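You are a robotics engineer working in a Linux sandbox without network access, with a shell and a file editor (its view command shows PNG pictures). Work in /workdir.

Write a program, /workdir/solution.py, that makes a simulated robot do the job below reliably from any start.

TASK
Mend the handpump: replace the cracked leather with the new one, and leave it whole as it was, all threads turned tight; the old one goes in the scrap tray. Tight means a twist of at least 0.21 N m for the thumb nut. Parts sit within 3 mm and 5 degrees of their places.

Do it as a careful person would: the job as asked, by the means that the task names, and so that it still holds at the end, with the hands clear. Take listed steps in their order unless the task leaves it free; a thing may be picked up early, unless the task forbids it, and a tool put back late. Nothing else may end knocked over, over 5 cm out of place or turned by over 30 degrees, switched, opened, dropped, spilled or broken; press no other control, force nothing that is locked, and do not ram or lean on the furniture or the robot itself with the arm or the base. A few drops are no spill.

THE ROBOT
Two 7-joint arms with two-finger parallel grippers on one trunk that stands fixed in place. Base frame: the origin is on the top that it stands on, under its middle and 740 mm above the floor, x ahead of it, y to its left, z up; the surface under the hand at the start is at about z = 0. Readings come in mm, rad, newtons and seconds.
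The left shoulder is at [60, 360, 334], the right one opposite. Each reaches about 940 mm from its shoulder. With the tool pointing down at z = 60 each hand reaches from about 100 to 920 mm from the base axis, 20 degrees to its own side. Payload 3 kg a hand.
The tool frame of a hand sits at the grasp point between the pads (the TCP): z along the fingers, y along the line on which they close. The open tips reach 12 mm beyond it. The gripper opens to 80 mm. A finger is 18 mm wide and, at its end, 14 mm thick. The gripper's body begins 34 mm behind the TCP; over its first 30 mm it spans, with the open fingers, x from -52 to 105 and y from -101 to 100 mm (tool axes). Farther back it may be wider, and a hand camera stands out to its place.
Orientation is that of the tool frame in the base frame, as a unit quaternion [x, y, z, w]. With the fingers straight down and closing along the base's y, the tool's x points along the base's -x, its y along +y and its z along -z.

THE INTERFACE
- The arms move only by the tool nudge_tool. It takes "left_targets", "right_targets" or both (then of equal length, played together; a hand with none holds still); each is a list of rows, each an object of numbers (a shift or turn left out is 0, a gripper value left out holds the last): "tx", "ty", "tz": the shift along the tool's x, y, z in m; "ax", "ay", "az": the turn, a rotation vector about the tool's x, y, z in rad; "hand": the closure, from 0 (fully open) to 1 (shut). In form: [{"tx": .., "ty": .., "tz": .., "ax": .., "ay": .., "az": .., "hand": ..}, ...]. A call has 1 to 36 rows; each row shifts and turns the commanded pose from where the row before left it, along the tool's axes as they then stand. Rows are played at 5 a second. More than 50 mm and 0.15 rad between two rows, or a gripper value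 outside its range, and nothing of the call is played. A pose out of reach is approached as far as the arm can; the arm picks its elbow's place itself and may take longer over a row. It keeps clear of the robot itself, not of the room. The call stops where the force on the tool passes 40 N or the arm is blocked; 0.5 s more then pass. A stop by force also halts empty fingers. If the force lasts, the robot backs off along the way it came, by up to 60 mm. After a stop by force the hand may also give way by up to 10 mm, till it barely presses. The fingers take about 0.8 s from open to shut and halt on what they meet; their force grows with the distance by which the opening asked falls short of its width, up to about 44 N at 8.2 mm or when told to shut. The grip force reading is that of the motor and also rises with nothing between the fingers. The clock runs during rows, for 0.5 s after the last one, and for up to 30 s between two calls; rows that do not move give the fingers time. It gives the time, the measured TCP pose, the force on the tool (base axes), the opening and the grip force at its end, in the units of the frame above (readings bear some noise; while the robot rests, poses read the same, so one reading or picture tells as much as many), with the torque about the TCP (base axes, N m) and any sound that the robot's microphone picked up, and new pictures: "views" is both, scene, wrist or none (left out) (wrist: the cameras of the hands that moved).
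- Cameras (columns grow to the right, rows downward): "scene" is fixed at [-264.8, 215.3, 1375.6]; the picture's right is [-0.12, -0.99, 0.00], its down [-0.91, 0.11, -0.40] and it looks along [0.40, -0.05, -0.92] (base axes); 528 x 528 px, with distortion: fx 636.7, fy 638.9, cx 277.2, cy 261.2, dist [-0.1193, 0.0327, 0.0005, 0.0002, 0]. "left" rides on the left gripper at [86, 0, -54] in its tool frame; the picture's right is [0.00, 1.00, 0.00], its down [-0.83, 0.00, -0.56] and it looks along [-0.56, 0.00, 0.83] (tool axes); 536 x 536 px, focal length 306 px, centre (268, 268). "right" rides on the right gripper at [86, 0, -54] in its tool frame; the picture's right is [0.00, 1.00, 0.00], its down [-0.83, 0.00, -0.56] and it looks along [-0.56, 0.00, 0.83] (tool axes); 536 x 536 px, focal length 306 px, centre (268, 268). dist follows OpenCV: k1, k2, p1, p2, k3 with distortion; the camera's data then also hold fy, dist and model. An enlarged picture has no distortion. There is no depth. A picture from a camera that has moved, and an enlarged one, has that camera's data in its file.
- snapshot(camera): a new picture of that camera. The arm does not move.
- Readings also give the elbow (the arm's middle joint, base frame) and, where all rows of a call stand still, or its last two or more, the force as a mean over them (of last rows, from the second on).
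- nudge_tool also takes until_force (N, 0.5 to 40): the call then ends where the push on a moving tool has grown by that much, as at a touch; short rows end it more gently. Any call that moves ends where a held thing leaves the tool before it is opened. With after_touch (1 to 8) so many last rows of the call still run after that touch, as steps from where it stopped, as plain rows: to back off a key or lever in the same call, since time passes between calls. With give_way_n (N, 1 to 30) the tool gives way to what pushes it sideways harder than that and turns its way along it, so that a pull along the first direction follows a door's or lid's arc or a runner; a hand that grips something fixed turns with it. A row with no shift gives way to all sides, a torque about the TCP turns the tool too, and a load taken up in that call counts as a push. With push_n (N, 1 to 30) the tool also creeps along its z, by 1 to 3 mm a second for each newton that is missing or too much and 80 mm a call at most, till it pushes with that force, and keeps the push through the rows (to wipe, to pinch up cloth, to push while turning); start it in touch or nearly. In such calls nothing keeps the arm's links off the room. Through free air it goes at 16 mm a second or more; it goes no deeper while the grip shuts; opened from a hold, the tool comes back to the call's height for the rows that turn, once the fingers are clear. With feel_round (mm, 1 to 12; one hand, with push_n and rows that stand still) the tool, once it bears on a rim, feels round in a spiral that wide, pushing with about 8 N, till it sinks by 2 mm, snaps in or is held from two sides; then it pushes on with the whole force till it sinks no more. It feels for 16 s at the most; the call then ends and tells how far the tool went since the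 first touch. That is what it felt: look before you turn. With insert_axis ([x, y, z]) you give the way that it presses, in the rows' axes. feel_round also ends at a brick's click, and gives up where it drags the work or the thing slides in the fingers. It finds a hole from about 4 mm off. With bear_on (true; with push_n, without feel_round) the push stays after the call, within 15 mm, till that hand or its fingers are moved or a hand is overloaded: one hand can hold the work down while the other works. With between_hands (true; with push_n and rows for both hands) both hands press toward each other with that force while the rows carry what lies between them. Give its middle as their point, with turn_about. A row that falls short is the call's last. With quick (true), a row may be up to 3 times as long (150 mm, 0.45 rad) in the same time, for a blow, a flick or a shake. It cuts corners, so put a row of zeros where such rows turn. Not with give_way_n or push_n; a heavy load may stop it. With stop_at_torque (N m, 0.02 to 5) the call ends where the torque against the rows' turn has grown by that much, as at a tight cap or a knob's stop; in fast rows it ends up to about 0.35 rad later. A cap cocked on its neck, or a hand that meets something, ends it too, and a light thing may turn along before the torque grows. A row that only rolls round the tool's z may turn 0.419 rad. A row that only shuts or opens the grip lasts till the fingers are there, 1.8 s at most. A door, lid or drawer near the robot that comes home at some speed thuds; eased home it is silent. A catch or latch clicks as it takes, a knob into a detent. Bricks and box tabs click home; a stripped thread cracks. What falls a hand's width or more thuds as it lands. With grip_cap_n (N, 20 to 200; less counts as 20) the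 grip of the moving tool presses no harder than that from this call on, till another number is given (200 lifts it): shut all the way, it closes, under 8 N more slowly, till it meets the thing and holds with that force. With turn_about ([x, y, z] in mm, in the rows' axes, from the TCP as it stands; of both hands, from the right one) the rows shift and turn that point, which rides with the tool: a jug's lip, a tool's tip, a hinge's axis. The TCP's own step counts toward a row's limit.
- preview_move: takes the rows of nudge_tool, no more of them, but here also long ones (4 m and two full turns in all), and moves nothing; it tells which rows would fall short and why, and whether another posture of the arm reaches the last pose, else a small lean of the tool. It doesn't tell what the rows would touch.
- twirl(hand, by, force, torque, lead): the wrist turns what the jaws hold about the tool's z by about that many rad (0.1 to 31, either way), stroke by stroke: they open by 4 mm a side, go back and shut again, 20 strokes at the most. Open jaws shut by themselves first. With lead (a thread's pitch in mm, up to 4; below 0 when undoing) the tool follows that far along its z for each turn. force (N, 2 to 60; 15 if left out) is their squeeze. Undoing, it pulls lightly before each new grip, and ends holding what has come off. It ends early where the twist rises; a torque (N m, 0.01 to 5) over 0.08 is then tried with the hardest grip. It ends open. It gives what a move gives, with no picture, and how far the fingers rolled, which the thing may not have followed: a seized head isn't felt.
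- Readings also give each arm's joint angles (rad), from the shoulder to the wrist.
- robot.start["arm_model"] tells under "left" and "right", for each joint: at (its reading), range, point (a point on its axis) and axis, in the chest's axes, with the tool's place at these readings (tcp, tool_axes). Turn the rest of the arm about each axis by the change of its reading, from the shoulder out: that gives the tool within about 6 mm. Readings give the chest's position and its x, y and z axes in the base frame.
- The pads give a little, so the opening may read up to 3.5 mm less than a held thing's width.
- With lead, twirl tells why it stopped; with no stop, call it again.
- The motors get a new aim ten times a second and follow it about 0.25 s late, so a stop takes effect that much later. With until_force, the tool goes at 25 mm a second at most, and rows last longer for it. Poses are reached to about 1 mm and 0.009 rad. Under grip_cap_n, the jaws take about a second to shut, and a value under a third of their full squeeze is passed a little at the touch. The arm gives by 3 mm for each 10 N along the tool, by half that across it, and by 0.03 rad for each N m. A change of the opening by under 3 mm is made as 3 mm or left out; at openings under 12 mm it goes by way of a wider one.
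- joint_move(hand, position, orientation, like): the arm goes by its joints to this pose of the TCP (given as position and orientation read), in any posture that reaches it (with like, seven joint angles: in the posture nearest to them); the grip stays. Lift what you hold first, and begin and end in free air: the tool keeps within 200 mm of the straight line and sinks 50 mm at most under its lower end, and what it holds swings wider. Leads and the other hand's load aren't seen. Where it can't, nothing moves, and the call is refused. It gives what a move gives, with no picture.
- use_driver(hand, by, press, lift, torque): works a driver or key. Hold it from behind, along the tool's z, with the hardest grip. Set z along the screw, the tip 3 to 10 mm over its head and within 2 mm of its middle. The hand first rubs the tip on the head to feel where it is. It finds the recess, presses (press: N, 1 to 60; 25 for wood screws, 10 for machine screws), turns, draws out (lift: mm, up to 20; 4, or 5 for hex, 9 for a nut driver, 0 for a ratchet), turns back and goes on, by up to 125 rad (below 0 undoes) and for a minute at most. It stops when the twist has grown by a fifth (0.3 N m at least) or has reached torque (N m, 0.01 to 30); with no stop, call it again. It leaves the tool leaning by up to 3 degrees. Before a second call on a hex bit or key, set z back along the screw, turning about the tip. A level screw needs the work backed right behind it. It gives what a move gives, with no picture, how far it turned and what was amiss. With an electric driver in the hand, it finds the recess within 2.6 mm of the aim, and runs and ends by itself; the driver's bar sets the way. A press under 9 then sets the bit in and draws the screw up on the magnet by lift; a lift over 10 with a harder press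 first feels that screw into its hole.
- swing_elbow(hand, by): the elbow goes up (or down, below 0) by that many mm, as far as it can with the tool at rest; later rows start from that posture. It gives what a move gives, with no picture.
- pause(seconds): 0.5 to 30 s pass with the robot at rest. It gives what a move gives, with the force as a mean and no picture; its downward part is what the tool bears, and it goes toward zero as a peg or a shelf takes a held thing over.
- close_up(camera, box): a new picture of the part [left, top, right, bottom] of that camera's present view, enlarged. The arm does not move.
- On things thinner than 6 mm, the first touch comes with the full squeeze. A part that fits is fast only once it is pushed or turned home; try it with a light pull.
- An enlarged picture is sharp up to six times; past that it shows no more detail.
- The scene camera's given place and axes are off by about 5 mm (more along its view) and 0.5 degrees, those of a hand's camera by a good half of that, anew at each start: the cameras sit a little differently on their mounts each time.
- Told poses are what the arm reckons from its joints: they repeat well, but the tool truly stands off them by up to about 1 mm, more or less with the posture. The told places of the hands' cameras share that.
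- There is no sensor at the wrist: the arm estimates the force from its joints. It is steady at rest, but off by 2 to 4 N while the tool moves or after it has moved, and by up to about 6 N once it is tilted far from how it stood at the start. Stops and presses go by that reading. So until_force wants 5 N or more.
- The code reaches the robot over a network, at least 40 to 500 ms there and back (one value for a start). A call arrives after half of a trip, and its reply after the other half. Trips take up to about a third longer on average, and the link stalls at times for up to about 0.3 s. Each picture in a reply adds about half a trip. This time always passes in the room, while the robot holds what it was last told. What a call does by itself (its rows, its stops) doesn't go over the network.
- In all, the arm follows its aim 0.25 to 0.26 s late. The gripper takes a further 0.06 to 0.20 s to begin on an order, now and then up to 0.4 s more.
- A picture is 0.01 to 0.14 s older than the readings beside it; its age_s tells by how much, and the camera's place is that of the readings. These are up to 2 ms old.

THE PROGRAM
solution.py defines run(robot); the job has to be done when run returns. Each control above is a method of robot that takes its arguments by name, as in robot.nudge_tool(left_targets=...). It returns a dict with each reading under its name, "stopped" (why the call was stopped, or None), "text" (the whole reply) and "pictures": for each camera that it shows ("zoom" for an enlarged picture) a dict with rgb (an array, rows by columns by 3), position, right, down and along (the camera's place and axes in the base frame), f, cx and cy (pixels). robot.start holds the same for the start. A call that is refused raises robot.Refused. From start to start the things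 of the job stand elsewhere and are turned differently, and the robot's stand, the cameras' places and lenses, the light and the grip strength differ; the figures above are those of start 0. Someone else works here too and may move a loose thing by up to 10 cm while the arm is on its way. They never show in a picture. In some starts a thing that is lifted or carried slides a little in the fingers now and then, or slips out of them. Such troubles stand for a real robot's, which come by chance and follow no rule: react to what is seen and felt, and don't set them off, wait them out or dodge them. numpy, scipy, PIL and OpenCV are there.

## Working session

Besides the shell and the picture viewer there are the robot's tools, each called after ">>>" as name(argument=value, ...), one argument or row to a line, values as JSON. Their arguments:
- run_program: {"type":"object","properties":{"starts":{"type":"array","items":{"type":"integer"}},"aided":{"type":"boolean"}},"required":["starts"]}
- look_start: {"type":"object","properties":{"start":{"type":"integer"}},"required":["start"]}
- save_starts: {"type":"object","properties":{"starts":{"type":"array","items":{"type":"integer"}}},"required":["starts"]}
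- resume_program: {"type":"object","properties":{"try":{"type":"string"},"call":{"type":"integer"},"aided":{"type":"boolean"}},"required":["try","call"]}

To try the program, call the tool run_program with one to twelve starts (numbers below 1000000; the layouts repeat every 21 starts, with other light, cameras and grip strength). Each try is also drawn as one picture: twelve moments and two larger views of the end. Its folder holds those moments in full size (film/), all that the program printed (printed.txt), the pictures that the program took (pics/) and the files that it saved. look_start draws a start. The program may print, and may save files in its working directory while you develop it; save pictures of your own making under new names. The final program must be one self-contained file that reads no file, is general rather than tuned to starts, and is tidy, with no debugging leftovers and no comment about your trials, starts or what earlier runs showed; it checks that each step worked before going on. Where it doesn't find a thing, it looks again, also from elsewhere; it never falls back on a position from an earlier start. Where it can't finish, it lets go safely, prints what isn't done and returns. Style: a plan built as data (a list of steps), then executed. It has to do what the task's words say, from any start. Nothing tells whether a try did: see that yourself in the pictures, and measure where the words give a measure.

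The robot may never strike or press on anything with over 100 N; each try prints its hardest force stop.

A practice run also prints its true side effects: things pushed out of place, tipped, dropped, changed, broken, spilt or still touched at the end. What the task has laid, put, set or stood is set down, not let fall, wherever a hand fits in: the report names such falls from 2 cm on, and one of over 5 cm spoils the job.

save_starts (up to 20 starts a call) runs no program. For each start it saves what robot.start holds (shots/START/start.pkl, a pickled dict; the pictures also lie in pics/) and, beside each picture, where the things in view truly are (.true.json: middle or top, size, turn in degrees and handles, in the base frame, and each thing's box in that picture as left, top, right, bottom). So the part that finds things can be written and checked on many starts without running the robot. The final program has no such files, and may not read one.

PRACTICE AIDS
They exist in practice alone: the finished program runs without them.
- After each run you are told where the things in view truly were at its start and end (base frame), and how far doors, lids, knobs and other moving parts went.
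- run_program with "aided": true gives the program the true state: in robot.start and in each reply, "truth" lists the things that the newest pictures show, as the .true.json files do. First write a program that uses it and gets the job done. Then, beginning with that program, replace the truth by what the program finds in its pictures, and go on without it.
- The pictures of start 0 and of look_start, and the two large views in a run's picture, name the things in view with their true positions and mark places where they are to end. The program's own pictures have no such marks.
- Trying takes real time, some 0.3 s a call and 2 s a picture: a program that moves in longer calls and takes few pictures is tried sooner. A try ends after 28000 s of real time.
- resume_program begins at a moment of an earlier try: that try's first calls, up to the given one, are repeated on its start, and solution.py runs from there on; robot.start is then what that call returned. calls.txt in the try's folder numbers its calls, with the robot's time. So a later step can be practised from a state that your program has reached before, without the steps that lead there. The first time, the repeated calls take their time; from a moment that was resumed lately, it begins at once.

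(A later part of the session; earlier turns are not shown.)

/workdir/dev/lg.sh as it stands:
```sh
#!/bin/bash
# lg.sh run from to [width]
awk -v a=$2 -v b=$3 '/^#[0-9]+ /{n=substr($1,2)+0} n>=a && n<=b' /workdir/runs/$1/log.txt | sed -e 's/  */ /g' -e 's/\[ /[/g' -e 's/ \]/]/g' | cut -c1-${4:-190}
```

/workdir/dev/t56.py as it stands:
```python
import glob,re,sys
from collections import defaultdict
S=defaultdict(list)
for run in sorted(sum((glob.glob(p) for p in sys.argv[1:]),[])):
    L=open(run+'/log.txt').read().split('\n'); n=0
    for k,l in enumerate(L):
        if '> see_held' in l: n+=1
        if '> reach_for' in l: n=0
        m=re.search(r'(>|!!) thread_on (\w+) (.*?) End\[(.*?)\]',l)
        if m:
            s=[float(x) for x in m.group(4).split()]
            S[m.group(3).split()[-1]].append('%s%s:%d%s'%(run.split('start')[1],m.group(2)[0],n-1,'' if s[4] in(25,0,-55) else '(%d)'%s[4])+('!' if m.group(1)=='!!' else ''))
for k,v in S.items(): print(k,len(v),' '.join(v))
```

```bash
cd /workdir && mkdir -p dev/keep/038 && for s in 123 124 130; do cp -r runs/038_start$s dev/keep/038/; done; sh dev/lg.sh 038_start130 228 262 330 | grep -v "^ *fit" | grep -v "close [lr] tNone $\|still_there\|examine . [lrt]" | cut -c1-330 | head -50; python3 dev/t56.py 'runs/038*'
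```

```text
=== step 6 ('pump',) after call 230
#231 joint r t603.6 r0 [286.1 -276.4 593.5 178.5 -20.36 9.64] F[-0.4 1.5 -1.9] Tz0.06 w40.3 g0 
#232 joint r t604.9 r0 [300. -360.5 681.4 -179.89 -3.9 0.23] F[1.5 1.3 -2.2] Tz-0.05 w40.3 g0 
#233 joint l t606.7 r0 [300. 360.3 682. -179.88 -4.01 -0.11] F[1.2 1.9 0.3] Tz-0.08 w39.4 g0 
#234 nudge l t610.9 r1 [299.5 360. 681.3 -179.88 -3.9 -0.11] e[-0.21 0.17 -0.26] lag0.12 F[1. 2.1 0.9] Tz-0.01 w75.5 g0 
#235 joint l t613.1 r0 [376.4 214.5 563.9 152.46 -21.67 6.53] F[-1.2 2.1 1.2] Tz0.12 w75.5 g0 
#236 joint l t614.5 r0 [330.3 59.5 417. 121.12 -39.51 6.88] F[-0.6 0.2 1.3] Tz-0.02 w75.5 g0 
#237 joint l t616.9 r0 [185.8 -26.7 266.3 89.64 -54.91 -0.19] F[1.4 0.7 1.6] Tz0.11 w75.5 g0 
#238 previ l tNone ['every row is in reach']
 > arrive left pump [1. 0.28 0.39 1.94 -0.24 1.89 -0.11] [0.1 -0.05 -0.46 2.59 0.12 1.55 0.11] . -> True [0.1s]
 > start_route pump (185.8 30.0 74.0 y-90.5 t0.0) . False -> left [3.1s]
 > examine . pump (185.8 30.0 74.0 y-90.5 t0.0) 1.4 -> (185.4 30.0 74.0 y-90.1 t0.0) share 0.89 n 109 [0.1s]
#240 nudge l t618.9 r3 [185.2 -14.8 217.5 89.64 -54.91 -0.19] e[0.45 0.34 -0.04] lag0.12 F[0.6 0.5 2.2] Tz-0.06 w75.5 g0 
#241 nudge l t621.7 r11 [185.9 29.9 185.9 89.64 -54.91 -0.19] e[0.77 -0.01 -0.1] lag0.12 F[-3.1 0.2 0.7] Tz-0.25 w75.5 g0 
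 > reach_for left pump (185.8 30.0 74.0 y-90.5 t0.0) [185.83 29.96 186. 89.52 -55. -0.] -> (-91.5 -0.4 64.4 y-179.8 t125.1) [0.1s]
#242 nudge l t623.2 r2 [185.5 29.8 185.9 89.71 -54.91 0.03] e[0.37 -0.11 -0.1] lag0.19 F[-3.8 0.4 0.5] Tz-0.26 w51.8 g37 
#243 nudge l t625.6 r9 [185.3 29.9 213.3 89.57 -54.91 -0.04] e[0.17 -0.13 0.28] lag0.05 F[0.6 1.6 -4.3] Tz-0.21 w51.8 g37 
#244 nudge l t626.7 r2 [186.5 30.2 228.6 89.64 -54.91 -0.19] e[0.67 0.23 0.66] lag0.12 F[-1.3 0.9 -6.5] Tz-0.31 w51.8 g37 
#245 nudge l t627.9 r27 [185.9 29.6 249.2 89.53 -54.65 -0.15] e[-54.11 -360.38 104.17] lag-120.47 F[-0.2 1.6 2.] Tz-0.12 w51.5 g0 ['stopped in row 3 (left hand): the force on the tool passed its limit at 40 N (the readings are from after the ']
 !! deliver left pump End[185.83 29.96 186. 89.52 -55. -0.] End[240. 390. 112. 210. -55. -0.] -> the left arm stopped: stopped in row 3 (left hand): the force on the tool passed its limit at 40 N (the readings are from after the stop); the commanded pose is now the measured one
 PRINT lift off the pump: the left arm stopped: stopped in row 3 (left hand): the force on the tool passed its limit at 40 N (the readings are from after the stop); the commanded pose is now the measured one
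#246 pause None t630.1 
#247 nudge l t631.9 r2 [186.2 29.9 247.1 89.57 -54.72 -0.22] e[0.3 0.3 -2.1] lag0.04 F[-0.6 1.9 2.7] Tz-0.16 w76.2 g0 
#248 nudge l t634.7 r10 [185.9 -26.9 328. 89.57 -54.72 -0.22] e[0.36 0.58 -1.65] lag0.04 F[-0.8 0.7 0.8] Tz-0.23 w76.2 g0 
=== step 6 () after call 248
#249 joint l t636.5 r0 [307. 143.9 414.6 137.53 -42.24 -1.39] F[-1. 0.7 2.5] Tz-0.04 w76.2 g0 
#250 joint l t638.8 r0 [297.8 301.3 472.8 -179.71 -29.87 -18.5] F[1.3 3.5 2.9] Tz0.15 w76.2 g0 
#251 joint r t640.2 r0 [309.5 -326.2 543.6 -176.9 -24.31 10.18] F[1.8 -0.7 -0.8] Tz-0.01 w40.3 g0 
#252 joint r t641.5 r0 [297.8 -301.4 473.4 179.59 -29.88 18.47] F[2.4 -1. -1.4] Tz0.04 w40.3 g0 
#253 snaps l tNone brass p[372 61 97] y-104 t14 pump le[477 -181 133] y-88 t0 
#254 snaps r tNone 
 > examine . pump (357.5 82.4 19.8 y-103.8 t13.9) -> (356.7 82.0 19.3 y-103.6 t13.6) share 0.75 n 219 [0.5s]
leather 12 123l:1(-25) 124l:1 125l:1(-12) 126l:1(-12) 127l:1 128l:1(-12) 129l:1(-25) 130l:1 131l:1(10) 132l:4(16) 133l:1 134l:1
pump 12 123l:1 124l:1(-48) 125r:1 126l:1 127r:1 128r:1 129r:1(-48) 130l:1(-48) 131r:1(-48) 132r:1(-48) 133r:1(-48) 134l:1
nut 24 123r:1 123l:1 124r:1 124l:1 125r:1 125l:1 126r:1 126l:1 127r:1 127l:1 128r:1 128l:1 129r:1 129l:1 130r:1 130l:1 131r:1 131l:1 132r:1 132l:1 133r:1 133l:1 134r:1 134l:1
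```

```bash
cd /workdir && sh dev/lg.sh 038_start124 408 440 260 | grep -v "^ *fit" | grep -v "joint [lr]\|close [lr] tNone $\|still_there\|examine . [lrt]" | cut -c1-260 | head -30
```

```text
=== step 9 ('pump',) after call 409
#413 nudge l t968.5 r1 [299.5 360.4 681.2 179.77 -3.78 -0.01] e[-0.12 0.08 -0.21] lag-0.22 F[0.4 0. 0.4] Tz0.09 w75.7 g0 
#416 previ l tNone ['every row is in reach']
 > arrive left pump [0.05 -0.17 0.45 2.68 -0.72 1.17 -0.62] [0.76 0.58 0.77 1.59 -0.38 1.98 0.07] . -> True [0.1s]
 > start_route pump (186.2 -70.1 74.0 y-89.6 t0.0) . True -> left [16.7s]
 > examine . pump (392.5 361.3 -0.0 y-90.3 t0.0) 1.4 -> (390.9 360.6 -0.0 y-90.0 t0.0) share 0.96 n 128 [0.1s]
#418 nudge l t974.1 r3 [391. 319.5 148.2 90.11 -48.16 -0.04] e[0.18 -0.25 -0.56] lag0.14 F[3.6 -1.9 1.8] Tz0.25 w75.7 g0 
#419 nudge l t977.4 r11 [391.6 359.8 112.4 90.14 -48.24 -0.11] e[0.75 -0.83 0.44] lag0.18 F[2. -2.4 2.1] Tz0.03 w75.7 g0 ['stopped in row 11 (left hand): the force on the tool changed by as much as was asked; the commanded pose now l']
 !! reach_for left pump (392.5 361.3 -0.0 y-90.3 t0.0) [392.49 361.28 112. 89.66 -48. 0.] -> the fingers do not get round the pump
 PRINT put the pump back: the fingers do not get round the pump
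#420 nudge l t978.6 r2 [391.6 359.8 112.5 90.14 -48.24 -0.11] e[0. 0. 0.1] lag0.00 F[2.3 -2.6 2.] Tz0.06 w75.7 g0 
#421 nudge l t981.1 r9 [390.7 308.7 199. 90.03 -47.98 -0.07] e[-1.1 1.11 0.03] lag-0.11 F[2.6 -2.5 1.2] Tz0.16 w75.7 g0 
#426 snaps l tNone 
#427 snaps r tNone 
=== step 9 ('pump',) after call 433
#438 nudge l t1015.0 r1 [299.4 360.8 681.5 179.89 -4.13 -0.23] e[-0.22 0.48 0.09] lag-0.10 F[1.1 -0.8 0.3] Tz-0.01 w75.7 g0 
```

```bash
cd /workdir && for r in 038_start132 035_start116; do n=$(grep -n "thread_on.*leather" runs/$r/log.txt | head -1 | cut -d: -f1); sed -n "$((n-62)),${n}p" runs/$r/log.txt | grep -v "^ *fit see_held" | sed -e 's/  */ /g' | cut -c1-200 | tail -36; echo; done
```

```text
#374 nudge l t969.0 r9 [420.5 392.3 46.6 -59.57 15.96 -0.13] e[0.2 0.45 0.34] lag-0.07 F[-0.5 0.4 -0.5] Tz-0.04 w19.6 g16 
#375 nudge l t970.0 r1 [417.5 395.6 51.9 -59.03 16.11 0.01] e[-0.66 -0.87 -0.28] lag0.16 F[-0.5 0.4 0.6] Tz0.02 w19.6 g17 
#376 nudge l t977.6 r33 [135.9 -20.2 131. -89.84 16.1 -0.02] e[-0. -0.43 -0.21] lag0.18 F[ 0.2 -1.7 0.2] Tz-0.05 w19.6 g17 
#377 snaps l tNone new lea[136 -21 123] y-90 t0 
 > see_held left new leather (5.2 -0.1 18.5 y-0.1 t164.0) . -> (4.3 0.1 18.5 y0.0 t165.3) abs (135.8 -19.2 112.0 y-89.9 t1.4) [0.2s]
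#378 nudge l t979.4 r2 [135.8 -19.8 119.7 -89.97 14.7 -0.41] e[-0.11 0.57 -0.33] lag0.02 F[-0.3 -0.1 1.2] Tz0.16 w19.6 g17 
#379 snaps l tNone new lea[136 -21 112] y-90 t1 
 > see_held left new leather (4.3 0.1 18.5 y0.0 t165.3) . -> (4.3 0.1 18.4 y-0.0 t165.2) abs (135.8 -19.3 100.8 y-90.0 t0.7) [0.2s]
 fit see_base 1 (135.8 -21.0 1.0 y-89.9 t0.0) share 0.97 n 35 moved [ 1.18 -0.11 0.95]
#380 nudge l t981.1 r2 [135.1 -21.1 119.7 -89.9 14.46 0.15] e[-0.91 0.36 -0.14] lag0.02 F[-0.4 -0.5 0.9] Tz0.07 w19.6 g17 
#381 nudge l t982.9 r18 [135.4 -22.1 113.1 -89.91 14.54 0.07] e[-0.54 -0.65 28.21] lag0.01 F[ 0.5 -0.6 0.8] Tz0.01 w19.6 g17 ['stopped in row 6 (left hand): the force on the tool changed by as much as
#382 nudge l t984.3 r15 [135.4 -21.8 112.8 -89.91 14.54 0.07] e[-0.55 -0.32 27.93] lag0.01 F[ 0.1 -1.3 0.2] Tz-0.05 w19.6 g17 ['stopped in row 3 (left hand): the force on the tool changed by as much a
#383 nudge l t985.7 r3 [135.6 -21.7 121.2 -89.96 14.95 0.32] e[-0.43 -0.27 0.32] lag-0.04 F[ 0.2 -1.5 -0.3] Tz-0.06 w19.6 g17 
#384 nudge l t986.6 r1 [135.7 -21.8 121.2 -89.96 14.95 0.32] e[-0.33 -0.37 0.32] lag-0.04 F[ 0.2 -1.5 -0.3] Tz-0.06 w19.6 g17 
#385 snaps l tNone new lea[136 -22 114] y-90 t1 
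 > see_held left new leather (4.3 0.1 18.4 y-0.0 t165.2) . -> (3.9 0.1 18.5 y-0.0 t166.2) abs (135.5 -20.8 102.4 y-89.9 t1.3) [0.2s]
 fit see_base 1 (135.7 -20.7 1.1 y-90.0 t0.0) share 0.94 n 34 moved [ 0.93 -0.17 1.11]
#386 nudge l t988.4 r2 [135.4 -21.6 119.9 -89.92 13.98 -0.01] e[-0.42 -0.3 -0.08] lag0.09 F[ 0.7 -1.8 -0.2] Tz-0.15 w19.6 g17 
#387 nudge l t990.4 r18 [135.6 -21.9 112.5 -89.92 13.98 -0.01] e[-0.2 -0.54 27.54] lag0.09 F[ 0. -0.2 1. ] Tz-0.01 w19.6 g17 ['stopped in row 6 (left hand): the force on the tool changed by as much as
#388 nudge l t991.8 r14 [135.6 -22. 112.2 -89.92 13.98 -0.01] e[-0.15 -0.65 27.3 ] lag0.08 F[ 0. -0.3 0.2] Tz-0.05 w19.6 g17 ['stopped in row 4 (left hand): the force on the tool changed by as much as
#389 nudge l t993.1 r3 [135.6 -20.7 121.3 -89.92 13.98 -0.01] e[-0.17 0.61 0.34] lag0.08 F[-0.8 -1.2 -0.6] Tz-0.27 w19.6 g16 
#390 nudge l t994.1 r1 [135.6 -20.9 121.3 -89.92 13.98 -0.01] e[-0.17 0.41 0.34] lag0.08 F[-0.8 -1.3 -0.6] Tz-0.27 w19.6 g17 
#391 snaps l tNone new lea[136 -21 114] y-90 t0 
 > see_held left new leather (3.9 0.1 18.5 y-0.0 t166.2) . -> (3.7 0.2 18.3 y-0.0 t166.6) abs (135.4 -20.0 102.6 y-89.9 t0.8) [0.2s]
 fit see_base 1 (135.9 -21.1 1.1 y-89.9 t0.0) share 0.90 n 35 moved [1.34 0.06 1.12]
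#392 nudge l t995.8 r2 [135.9 -22.4 119.8 -89.83 13.56 -0.59] e[ 0.03 0.59 -0.02] lag0.11 F[-0.2 -1. -0.9] Tz-0.07 w19.6 g17 
#393 nudge l t997.8 r18 [135.6 -23.3 112.1 -89.83 13.56 -0.59] e[-0.3 -0.33 27.33] lag0.11 F[-0.7 0.2 1.7] Tz0.10 w19.6 g17 ['stopped in row 6 (left hand): the force on the tool changed by as much as 
#394 nudge l t999.1 r14 [135.6 -23.4 111.8 -89.83 13.56 -0.59] e[-0.28 -0.41 26.94] lag0.11 F[ 0.4 -0.3 2.4] Tz0.08 w19.8 g17 ['stopped in row 3 (left hand): the force on the tool changed by as much a
#395 nudge l t1000.6 r3 [135.8 -22.6 121.2 -89.83 13.56 -0.59] e[-0.13 0.39 0.35] lag0.11 F[-0.3 -1.2 1. ] Tz-0.13 w19.8 g18 
#396 nudge l t1001.5 r1 [135.6 -21.6 120.8 -89.83 13.56 -0.59] e[-0.33 0.16 -0.03] lag0.11 F[-0.4 -0.6 0.7] Tz-0.13 w19.8 g18 
#397 snaps l tNone 
 > see_held left new leather (3.7 0.2 18.3 y-0.0 t166.6) . -> (3.4 0.1 18.3 y0.0 t167.0) abs (135.6 -20.6 102.2 y-89.9 t0.7) [0.2s]
 fit see_base 1 (135.7 -18.2 1.1 y-89.8 t0.0) share 0.92 n 36 moved [-1.6 -0.21 1.07]
#398 nudge l t1003.3 r2 [135.9 -18. 119.6 -89.78 12.99 -0.19] e[ 0.17 -0.21 -0.12] lag-0.01 F[-0.5 -1.4 0.3] Tz-0.12 w19.8 g18 
#399 nudge l t1008.4 r18 [135.9 -18.3 88.1 -89.79 13.07 -0.27] e[ 0.21 -0.56 3.36] lag-0.02 F[ 1.3 -1.1 2.4] Tz-0.04 w20.0 g19 ['stopped in row 18 (left hand): the force on the tool changed by as much
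 > thread_on left new leather End[135.88 -19.78 89.2 -90.02 16. 0. ] -> None [1.0s]

#531 nudge l t1169.4 r9 [ 210.8 -237.7 46.6 -30.21 16.09 -0.06] e[0.14 0.03 0.41] lag0.09 F[ 2.1 -0.9 0.2] Tz-0.08 w19.8 g19 
#532 nudge l t1170.2 r1 [ 210.5 -238.9 52.5 -30.21 16.09 -0.06] e[ 0.21 -0.22 0.32] lag-0.12 F[ 1. -1.5 -2.1] Tz-0.09 w19.8 g19 
#533 nudge l t1175.4 r23 [186.2 29.6 130.8 -90.18 16.1 -0.14] e[-0.06 -0.28 -0.39] lag-0.08 F[ 0.7 -0.4 -0.3] Tz0.00 w19.8 g19 
#534 snaps l tNone new lea[186 29 123] y-90 t0 
 > see_held left new leather (4.7 -0.2 18.4 y0.1 t163.9) . -> (3.7 0.1 18.4 y0.1 t165.3) abs (186.2 31.1 112.1 y-90.3 t1.5) [0.2s]
#535 nudge l t1176.8 r2 [186.4 28.6 119.5 -90.11 14.87 0.42] e[-0.03 -0.16 -0.15] lag-0.08 F[ 2.3 -1.8 0.4] Tz0.05 w19.8 g18 
#536 snaps l tNone new lea[186 28 112] y-90 t1 
 > see_held left new leather (3.7 0.1 18.4 y0.1 t165.3) . -> (3.7 0.2 18.7 y-0.0 t165.1) abs (186.1 29.8 100.5 y-90.1 t0.3) [0.2s]
 fit see_base 1 (186.1 29.5 1.2 y-89.9 t0.0) share 0.95 n 35 moved [ 0.34 -0.11 1.16]
#537 nudge l t1178.2 r2 [186.2 28.8 120.4 -90.11 14.87 0.42] e[-0.14 0.49 0.24] lag-0.23 F[ 2.2 -2.2 0.4] Tz0.02 w19.8 g19 
#538 nudge l t1180.2 r18 [186.1 28.2 112.5 -90.11 14.87 0.42] e[-0.26 -0.09 27.32] lag-0.23 F[ 1.3 -1.3 2.2] Tz0.04 w19.8 g19 ['stopped in row 6 (left hand): the force on the tool changed by as much a
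#539 nudge l t1181.4 r14 [186.2 28. 112.5 -90.11 14.87 0.42] e[-0.18 -0.32 27.31] lag-0.23 F[ 1.9 -1.5 1.7] Tz0.06 w19.8 g18 ['stopped in row 3 (left hand): the force on the tool changed by as much as
#540 nudge l t1182.7 r3 [185.9 28.1 121.6 -90.2 14.94 0.35] e[-0.47 -0.18 0.42] lag-0.32 F[ 2.3 -1.4 -0.2] Tz-0.03 w19.8 g19 
#541 nudge l t1183.5 r1 [186. 28. 121.5 -90.11 14.87 0.42] e[-0.37 -0.28 0.32] lag-0.23 F[ 2.3 -1.4 -0.2] Tz-0.02 w19.8 g19 
#542 snaps l tNone new lea[186 28 114] y-90 t0 
 > see_held left new leather (3.7 0.2 18.7 y-0.0 t165.1) . -> (3.7 0.2 19.0 y-0.1 t165.8) abs (185.7 29.3 102.2 y-90.0 t0.9) [0.2s]
 fit see_base 1 (185.9 29.5 1.3 y-89.9 t0.0) share 0.97 n 35 moved [ 0.36 -0.34 1.26]
#543 nudge l t1184.9 r2 [185.9 28.1 121.3 -90.1 14.3 -0.15] e[-0.07 -0.24 0.72] lag-0.09 F[ 0.4 -1.7 -2. ] Tz-0.08 w19.8 g19 
#544 nudge l t1186.7 r18 [185.7 28.6 112.4 -90.08 14.46 0.01] e[-0.34 0.21 26.77] lag-0.07 F[1. 0. 1.6] Tz0.03 w19.8 g18 ['stopped in row 6 (left hand): the force on the tool changed by as much as was
#545 nudge l t1188.0 r14 [185.8 29.1 111.9 -90.08 14.46 0.01] e[-0.17 0.75 26.32] lag-0.07 F[-0.3 -1.2 1.6] Tz-0.03 w19.8 g19 ['stopped in row 3 (left hand): the force on the tool changed by as much a
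#546 nudge l t1189.2 r3 [186. 28.2 121.9 -90.08 14.3 0.01] e[ 0.01 -0.21 0.3 ] lag-0.08 F[ 2.8 1.2 -1.7] Tz-0.10 w19.8 g18 
#547 nudge l t1190.0 r1 [186.1 28.2 121.8 -90.08 14.3 0.01] e[ 0.11 -0.21 0.2 ] lag-0.08 F[ 2.8 1.2 -1.7] Tz-0.09 w19.8 g18 
#548 snaps l tNone 
 > see_held left new leather (3.7 0.2 19.0 y-0.1 t165.8) . -> (3.5 0.1 19.1 y-0.2 t166.2) abs (186.0 29.5 102.4 y-89.9 t0.5) [0.2s]
 fit see_base 1 (186.0 30.0 1.2 y-89.9 t0.0) share 0.90 n 36 moved [-0.13 -0.18 1.22]
#549 nudge l t1191.4 r2 [185.9 27.3 120.7 -90.16 13.81 0.02] e[-0.3 -0.34 0.12] lag-0.12 F[1.8 0.4 0.2] Tz-0.04 w19.8 g19 
#550 nudge l t1193.4 r18 [185.7 27.2 112.8 -90.16 13.81 0.02] e[-0.42 -0.47 27.22] lag-0.12 F[1.2 0.5 2.5] Tz0.05 w19.8 g19 ['stopped in row 7 (left hand): the force on the tool changed by as much as 
#551 nudge l t1194.7 r14 [186.5 27.5 112.6 -90.16 13.81 0.02] e[ 0.33 -0.14 26.99] lag-0.12 F[ 0. -2.2 1.3] Tz-0.02 w19.8 g19 ['stopped in row 4 (left hand): the force on the tool changed by as much a
#552 nudge l t1195.9 r3 [186.5 27.5 121.4 -90.16 13.81 0.02] e[ 0.35 -0.11 -0.25] lag-0.12 F[ 1.5 -2.2 -0.4] Tz-0.12 w19.8 g18 
#553 nudge l t1196.8 r1 [186.9 28.9 121.2 -90.16 13.81 0.02] e[ 0.75 0.05 -0.44] lag-0.12 F[ 2.3 -2. -0.4] Tz-0.05 w19.8 g18 
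#554 snaps l tNone new lea[187 28 114] y-90 t0 
 > see_held left new leather (3.5 0.1 19.1 y-0.2 t166.2) . -> (3.3 0.1 18.9 y-0.3 t166.9) abs (186.7 30.2 102.1 y-89.9 t0.7) [0.2s]
 fit see_base 1 (186.2 29.2 1.3 y-89.9 t0.0) share 0.90 n 36 moved [ 0.59 -0.05 1.25]
#555 nudge l t1198.2 r2 [186.8 29. 120.8 -90.23 13.23 0.11] e[ 0.55 -0.35 0.37] lag-0.09 F[ 3.1 -3.1 -0.5] Tz-0.07 w19.8 g19 
#556 nudge l t1202.5 r18 [186.7 29.4 88.3 -90.07 13.24 0.09] e[0.44 0. 2.88] lag0.07 F[ 0.3 -0.1 0.2] Tz-0.01 w19.8 g19 ['stopped in row 18 (left hand): the force on the tool changed by as much as was
 > thread_on left new leather End[186.22 29.83 89.2 -90.11 16. -0. ] -> None [1.1s]
```

>>> run_program(
  starts=[135,136,137,138,139,140,141,142,143,144,145,146],
  aided=true,
)

```text
start 135: the program ran to its end; ended at 1638 s after 677 calls; force stops 0; side effects: none; picture: runs/039_start135/film.png
truly, at the start (base frame, mm): new leather middle [111.0, -164.0, 11.0], turned 61.0 degrees; brass pump middle [197.0, 30.0, 156.0], turned -90.0 degrees; thumb nut middle [186.0, 92.0, 89.0], turned -90.0 degrees; thumb nut middle [186.0, -32.0, 89.0], turned -90.0 degrees; cracked leather middle [186.0, 30.0, 81.0], turned -90.0 degrees; scrap top [289.0, 223.0, 4.0], turned -69.0 degrees; pump leaflet middle [369.0, -320.0, 133.0], turned -102.0 degrees; scrap tray middle [289.0, 223.0, 16.0], turned -69.0 degrees
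truly, at the end (base frame, mm): new leather middle [186.0, 29.0, 81.0], turned -90.0 degrees; brass pump middle [198.0, 30.0, 156.0], turned -90.0 degrees; thumb nut middle [186.0, 92.0, 89.0], turned -134.0 degrees; thumb nut middle [186.0, -32.0, 89.0], turned -42.0 degrees; cracked leather middle [291.0, 222.0, 15.0], turned -77.0 degrees; scrap top [289.0, 223.0, 4.0], turned -69.0 degrees; pump leaflet middle [369.0, -320.0, 133.0], turned -102.0 degrees
#677 Done. Twist in N m: left nut 0.58, right nut 0.64

start 136: the program ran to its end; ended at 1546 s after 681 calls; force stops 0; side effects: none; picture: runs/039_start136/film.png
truly, at the start (base frame, mm): new leather middle [156.0, -145.0, 11.0], turned 116.0 degrees; brass pump middle [197.0, 30.0, 156.0], turned -90.0 degrees; thumb nut middle [186.0, 92.0, 89.0], turned -90.0 degrees; thumb nut middle [186.0, -32.0, 89.0], turned -90.0 degrees; scrap top [264.0, 240.0, 4.0], turned -62.0 degrees; pump leaflet middle [405.0, -164.0, 133.0], turned -92.0 degrees; scrap tray middle [264.0, 240.0, 16.0], turned -62.0 degrees
truly, at the end (base frame, mm): new leather middle [186.0, 29.0, 81.0], turned -89.0 degrees; brass pump middle [198.0, 30.0, 156.0], turned -90.0 degrees; thumb nut middle [186.0, 92.0, 89.0], turned -142.0 degrees; thumb nut middle [186.0, -32.0, 89.0], turned -162.0 degrees; cracked leather middle [270.0, 240.0, 15.0], turned -62.0 degrees; scrap top [264.0, 240.0, 4.0], turned -62.0 degrees; pump leaflet middle [405.0, -164.0, 133.0], turned -92.0 degrees
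#304 lay the new leather on the base: the new leather is not where it was
#681 Done. Twist in N m: left nut 0.58, right nut 0.47

start 137: the program ran to its end; ended at 1760 s after 754 calls; force stops 0; side effects: none; picture: runs/039_start137/film.png
truly, at the start (base frame, mm): new leather middle [121.0, -184.0, 11.0], turned -51.0 degrees; brass pump middle [197.0, 30.0, 156.0], turned -90.0 degrees; thumb nut middle [186.0, 92.0, 89.0], turned -90.0 degrees; thumb nut middle [186.0, -32.0, 89.0], turned -90.0 degrees; scrap top [315.0, 225.0, 4.0], turned -92.0 degrees; pump leaflet middle [467.0, -273.0, 133.0], turned -97.0 degrees; scrap tray middle [315.0, 225.0, 16.0], turned -92.0 degrees
truly, at the end (base frame, mm): brass pump middle [198.0, 31.0, 156.0], turned -90.0 degrees; thumb nut middle [186.0, 92.0, 89.0], turned -116.0 degrees; thumb nut middle [186.0, -32.0, 89.0], turned -120.0 degrees; cracked leather middle [314.0, 225.0, 15.0], turned -92.0 degrees; scrap top [315.0, 225.0, 4.0], turned -92.0 degrees; pump leaflet middle [467.0, -273.0, 133.0], turned -97.0 degrees
#318 the left arm does not get there
#348 the left arm does not get there
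#361 lay the new leather on the base: the left arm stopped: out of reach
#754 Done. Twist in N m: left nut 0.36, right nut 0.53

start 138: the program ran to its end; ended at 2694 s after 1116 calls; force stops 0; side effects: none; picture: runs/039_start138/film.png
truly, at the start (base frame, mm): new leather middle [114.0, -126.0, 11.0], turned -50.0 degrees; brass pump middle [197.0, 30.0, 156.0], turned -90.0 degrees; thumb nut middle [186.0, 92.0, 89.0], turned -90.0 degrees; thumb nut middle [186.0, -32.0, 89.0], turned -90.0 degrees; scrap top [252.0, 263.0, 4.0], turned -78.0 degrees; pump leaflet middle [505.0, -116.0, 133.0], turned -87.0 degrees; scrap tray middle [252.0, 263.0, 16.0], turned -78.0 degrees
truly, at the end (base frame, mm): new leather middle [186.0, 31.0, 81.0], turned -89.0 degrees; brass pump middle [197.0, 31.0, 156.0], turned -90.0 degrees; thumb nut middle [186.0, 92.0, 89.0], turned -139.0 degrees; thumb nut middle [295.0, -429.0, 13.0], turned -30.0 degrees; cracked leather middle [252.0, 266.0, 15.0], turned -54.0 degrees; scrap top [252.0, 263.0, 4.0], turned -78.0 degrees
#316 lay the new leather on the base: the left arm stopped: stopped in row 8 (left hand): the held thing left the tool; the commanded pose is now the measu
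#393 lay the new leather on the base: the new leather is not where it was
#428 there is no clear path for the arm
#469 the left arm does not get there
#489 the left arm does not get there
#762 put the right nut on: the left arm stopped: stopped in row 9 (left hand): the held thing left the tool; the commanded pose is now the measured one
#796 put the right nut on: the right nut lies otherwise than it seemed
#817 put the right nut on: the right nut lies otherwise than it seemed
#1116 Not done: put the right nut on; turn the right nut tight; see that the cracked leather is still in the tray

start 139: the program ran to its end; ended at 1613 s after 687 calls; force stops 0; side effects: none; picture: runs/039_start139/film.png
truly, at the start (base frame, mm): new leather middle [187.0, -209.0, 11.0], turned -110.0 degrees; brass pump middle [197.0, -20.0, 156.0], turned -90.0 degrees; thumb nut middle [186.0, 42.0, 89.0], turned -90.0 degrees; thumb nut middle [186.0, -82.0, 89.0], turned -90.0 degrees; scrap top [243.0, 283.0, 4.0], turned -126.0 degrees; pump leaflet middle [400.0, -382.0, 133.0], turned -93.0 degrees; scrap tray middle [243.0, 283.0, 16.0], turned -126.0 degrees
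truly, at the end (base frame, mm): new leather middle [186.0, -19.0, 81.0], turned -90.0 degrees; brass pump middle [197.0, -20.0, 156.0], turned -90.0 degrees; thumb nut middle [186.0, 42.0, 89.0], turned -119.0 degrees; thumb nut middle [186.0, -82.0, 89.0], turned -126.0 degrees; cracked leather middle [244.0, 283.0, 15.0], turned -150.0 degrees; scrap top [243.0, 283.0, 4.0], turned -126.0 degrees; pump leaflet middle [400.0, -382.0, 133.0], turned -93.0 degrees
#687 Done. Twist in N m: left nut 0.43, right nut 0.63

start 140: the program ran to its end; ended at 1489 s after 673 calls; force stops 0; side effects: none; picture: runs/039_start140/film.png
truly, at the start (base frame, mm): new leather middle [116.0, -194.0, 11.0], turned 147.0 degrees; brass pump middle [197.0, 30.0, 156.0], turned -90.0 degrees; thumb nut middle [186.0, 92.0, 89.0], turned -90.0 degrees; thumb nut middle [186.0, -32.0, 89.0], turned -90.0 degrees; cracked leather middle [186.0, 30.0, 81.0], turned -90.0 degrees; pump leaflet middle [404.0, -298.0, 133.0], turned -87.0 degrees; scrap tray middle [339.0, 215.0, 16.0], turned -125.0 degrees
truly, at the end (base frame, mm): new leather middle [186.0, 30.0, 81.0], turned -90.0 degrees; brass pump middle [197.0, 29.0, 156.0], turned -90.0 degrees; thumb nut middle [186.0, 92.0, 89.0], turned -90.0 degrees; thumb nut middle [186.0, -32.0, 89.0], turned 162.0 degrees; cracked leather middle [338.0, 216.0, 15.0], turned -126.0 degrees; scrap top [339.0, 215.0, 4.0], turned -125.0 degrees; pump leaflet middle [404.0, -298.0, 133.0], turned -87.0 degrees
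#673 Done. Twist in N m: left nut 0.59, right nut 0.48

start 141: the program ran to its end; ended at 1830 s after 789 calls; force stops 0; side effects: none; picture: runs/039_start141/film.png
truly, at the start (base frame, mm): new leather middle [170.0, -113.0, 11.0], turned -43.0 degrees; brass pump middle [147.0, 80.0, 156.0], turned -90.0 degrees; thumb nut middle [136.0, 142.0, 89.0], turned -90.0 degrees; thumb nut middle [136.0, 18.0, 89.0], turned -90.0 degrees; scrap top [241.0, 350.0, 4.0], turned -75.0 degrees; scrap tray middle [241.0, 350.0, 16.0], turned -75.0 degrees; pump leaflet middle [446.0, -100.0, 133.0], turned -91.0 degrees
truly, at the end (base frame, mm): new leather middle [136.0, 79.0, 81.0], turned -90.0 degrees; brass pump middle [146.0, 81.0, 156.0], turned -90.0 degrees; thumb nut middle [136.0, 142.0, 89.0], turned -141.0 degrees; thumb nut middle [136.0, 18.0, 89.0], turned -107.0 degrees; cracked leather middle [242.0, 350.0, 15.0], turned -51.0 degrees; scrap top [241.0, 350.0, 4.0], turned -75.0 degrees
#263 lift off the pump: the left arm stopped: stopped in row 9 (left hand): the held thing left the tool; the commanded pose is now the measured one
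#789 Done. Twist in N m: left nut 0.78, right nut 0.66

start 142: the program ran to its end; ended at 1926 s after 836 calls; force stops 0; side effects: none; picture: runs/039_start142/film.png
truly, at the start (base frame, mm): new leather middle [78.0, -171.0, 11.0], turned -126.0 degrees; brass pump middle [147.0, 80.0, 156.0], turned -90.0 degrees; thumb nut middle [136.0, 142.0, 89.0], turned -90.0 degrees; thumb nut middle [136.0, 18.0, 89.0], turned -90.0 degrees; scrap top [308.0, 334.0, 4.0], turned -120.0 degrees; pump leaflet middle [414.0, -194.0, 133.0], turned -107.0 degrees; scrap tray middle [308.0, 334.0, 16.0], turned -120.0 degrees
truly, at the end (base frame, mm): new leather middle [136.0, 80.0, 81.0], turned -89.0 degrees; brass pump middle [148.0, 80.0, 156.0], turned -90.0 degrees; thumb nut middle [136.0, 142.0, 89.0], turned -153.0 degrees; thumb nut middle [136.0, 18.0, 89.0], turned 167.0 degrees; cracked leather middle [310.0, 336.0, 15.0], turned -120.0 degrees; scrap top [308.0, 334.0, 4.0], turned -120.0 degrees; pump leaflet middle [414.0, -194.0, 133.0], turned -107.0 degrees
#836 Done. Twist in N m: left nut 0.48, right nut 0.56

start 143: the program ran to its end; ended at 1864 s after 843 calls; force stops 0; side effects: none; picture: runs/039_start143/film.png
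truly, at the start (base frame, mm): new leather middle [7.0, -177.0, 11.0], turned -53.0 degrees; brass pump middle [147.0, -20.0, 156.0], turned -90.0 degrees; thumb nut middle [136.0, 42.0, 89.0], turned -90.0 degrees; thumb nut middle [136.0, -82.0, 89.0], turned -90.0 degrees; cracked leather middle [136.0, -20.0, 81.0], turned -90.0 degrees; scrap top [278.0, 275.0, 4.0], turned -79.0 degrees; pump leaflet middle [387.0, -370.0, 133.0], turned -99.0 degrees; scrap tray middle [278.0, 275.0, 16.0], turned -79.0 degrees
truly, at the end (base frame, mm): new leather middle [136.0, -20.0, 81.0], turned -90.0 degrees; brass pump middle [147.0, -20.0, 156.0], turned -90.0 degrees; thumb nut middle [136.0, 42.0, 89.0], turned -51.0 degrees; thumb nut middle [136.0, -82.0, 89.0], turned -125.0 degrees; cracked leather middle [277.0, 274.0, 15.0], turned -80.0 degrees; scrap top [278.0, 275.0, 4.0], turned -79.0 degrees; pump leaflet middle [387.0, -370.0, 133.0], turned -99.0 degrees
#363 the left arm does not get there
#402 the left arm does not get there
#843 Done. Twist in N m: left nut 0.54, right nut 0.42

start 144: the program ran to its end; ended at 1607 s after 732 calls; force stops 0; side effects: none; picture: runs/039_start144/film.png
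truly, at the start (base frame, mm): new leather middle [173.0, -226.0, 11.0], turned -79.0 degrees; brass pump middle [197.0, 30.0, 156.0], turned -90.0 degrees; thumb nut middle [186.0, 92.0, 89.0], turned -90.0 degrees; thumb nut middle [186.0, -32.0, 89.0], turned -90.0 degrees; cracked leather middle [186.0, 30.0, 81.0], turned -90.0 degrees; scrap top [366.0, 209.0, 4.0], turned -92.0 degrees; pump leaflet middle [477.0, -203.0, 133.0], turned -75.0 degrees; scrap tray middle [366.0, 209.0, 16.0], turned -92.0 degrees
truly, at the end (base frame, mm): new leather middle [186.0, 30.0, 81.0], turned -89.0 degrees; brass pump middle [196.0, 31.0, 156.0], turned -90.0 degrees; thumb nut middle [186.0, 92.0, 89.0], turned -119.0 degrees; thumb nut middle [186.0, -32.0, 89.0], turned -146.0 degrees; cracked leather middle [364.0, 210.0, 15.0], turned -92.0 degrees; scrap top [366.0, 209.0, 4.0], turned -92.0 degrees; pump leaflet middle [477.0, -203.0, 133.0], turned -75.0 degrees
#732 Done. Twist in N m: left nut 0.49, right nut 0.63

start 145: the program ran to its end; ended at 1998 s after 742 calls; force stops 0; side effects: none; picture: runs/039_start145/film.png
truly, at the start (base frame, mm): new leather middle [226.0, -304.0, 11.0], turned 153.0 degrees; brass pump middle [197.0, -70.0, 156.0], turned -90.0 degrees; thumb nut middle [186.0, -8.0, 89.0], turned -90.0 degrees; thumb nut middle [186.0, -132.0, 89.0], turned -90.0 degrees; cracked leather middle [186.0, -70.0, 81.0], turned -90.0 degrees; scrap top [228.0, 203.0, 4.0], turned -57.0 degrees; pump leaflet middle [499.0, -307.0, 133.0], turned -98.0 degrees
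truly, at the end (base frame, mm): new leather middle [186.0, -71.0, 81.0], turned -91.0 degrees; brass pump middle [198.0, -70.0, 156.0], turned -90.0 degrees; thumb nut middle [186.0, -8.0, 89.0], turned -121.0 degrees; thumb nut middle [186.0, -132.0, 89.0], turned -103.0 degrees; cracked leather middle [228.0, 204.0, 15.0], turned -57.0 degrees; scrap top [228.0, 203.0, 4.0], turned -57.0 degrees; pump leaflet middle [499.0, -307.0, 133.0], turned -98.0 degrees
#742 Done. Twist in N m: left nut 0.51, right nut 0.56

start 146: the program ran to its end; ended at 1506 s after 635 calls; force stops 0; side effects: none; picture: runs/039_start146/film.png
truly, at the start (base frame, mm): new leather middle [89.0, -156.0, 11.0], turned 143.0 degrees; brass pump middle [197.0, 30.0, 156.0], turned -90.0 degrees; thumb nut middle [186.0, 92.0, 89.0], turned -90.0 degrees; thumb nut middle [186.0, -32.0, 89.0], turned -90.0 degrees; cracked leather middle [186.0, 30.0, 81.0], turned -90.0 degrees; scrap top [290.0, 234.0, 4.0], turned -62.0 degrees; pump leaflet middle [465.0, -239.0, 133.0], turned -98.0 degrees; scrap tray middle [290.0, 234.0, 16.0], turned -62.0 degrees
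truly, at the end (base frame, mm): new leather middle [186.0, 31.0, 81.0], turned -90.0 degrees; brass pump middle [197.0, 31.0, 156.0], turned -90.0 degrees; thumb nut middle [186.0, 92.0, 89.0], turned -51.0 degrees; thumb nut middle [186.0, -32.0, 89.0], turned -124.0 degrees; cracked leather middle [293.0, 234.0, 15.0], turned -61.0 degrees; scrap top [290.0, 234.0, 4.0], turned -62.0 degrees; pump leaflet middle [465.0, -239.0, 133.0], turned -98.0 degrees
#635 Done. Twist in N m: left nut 0.71, right nut 0.56
```

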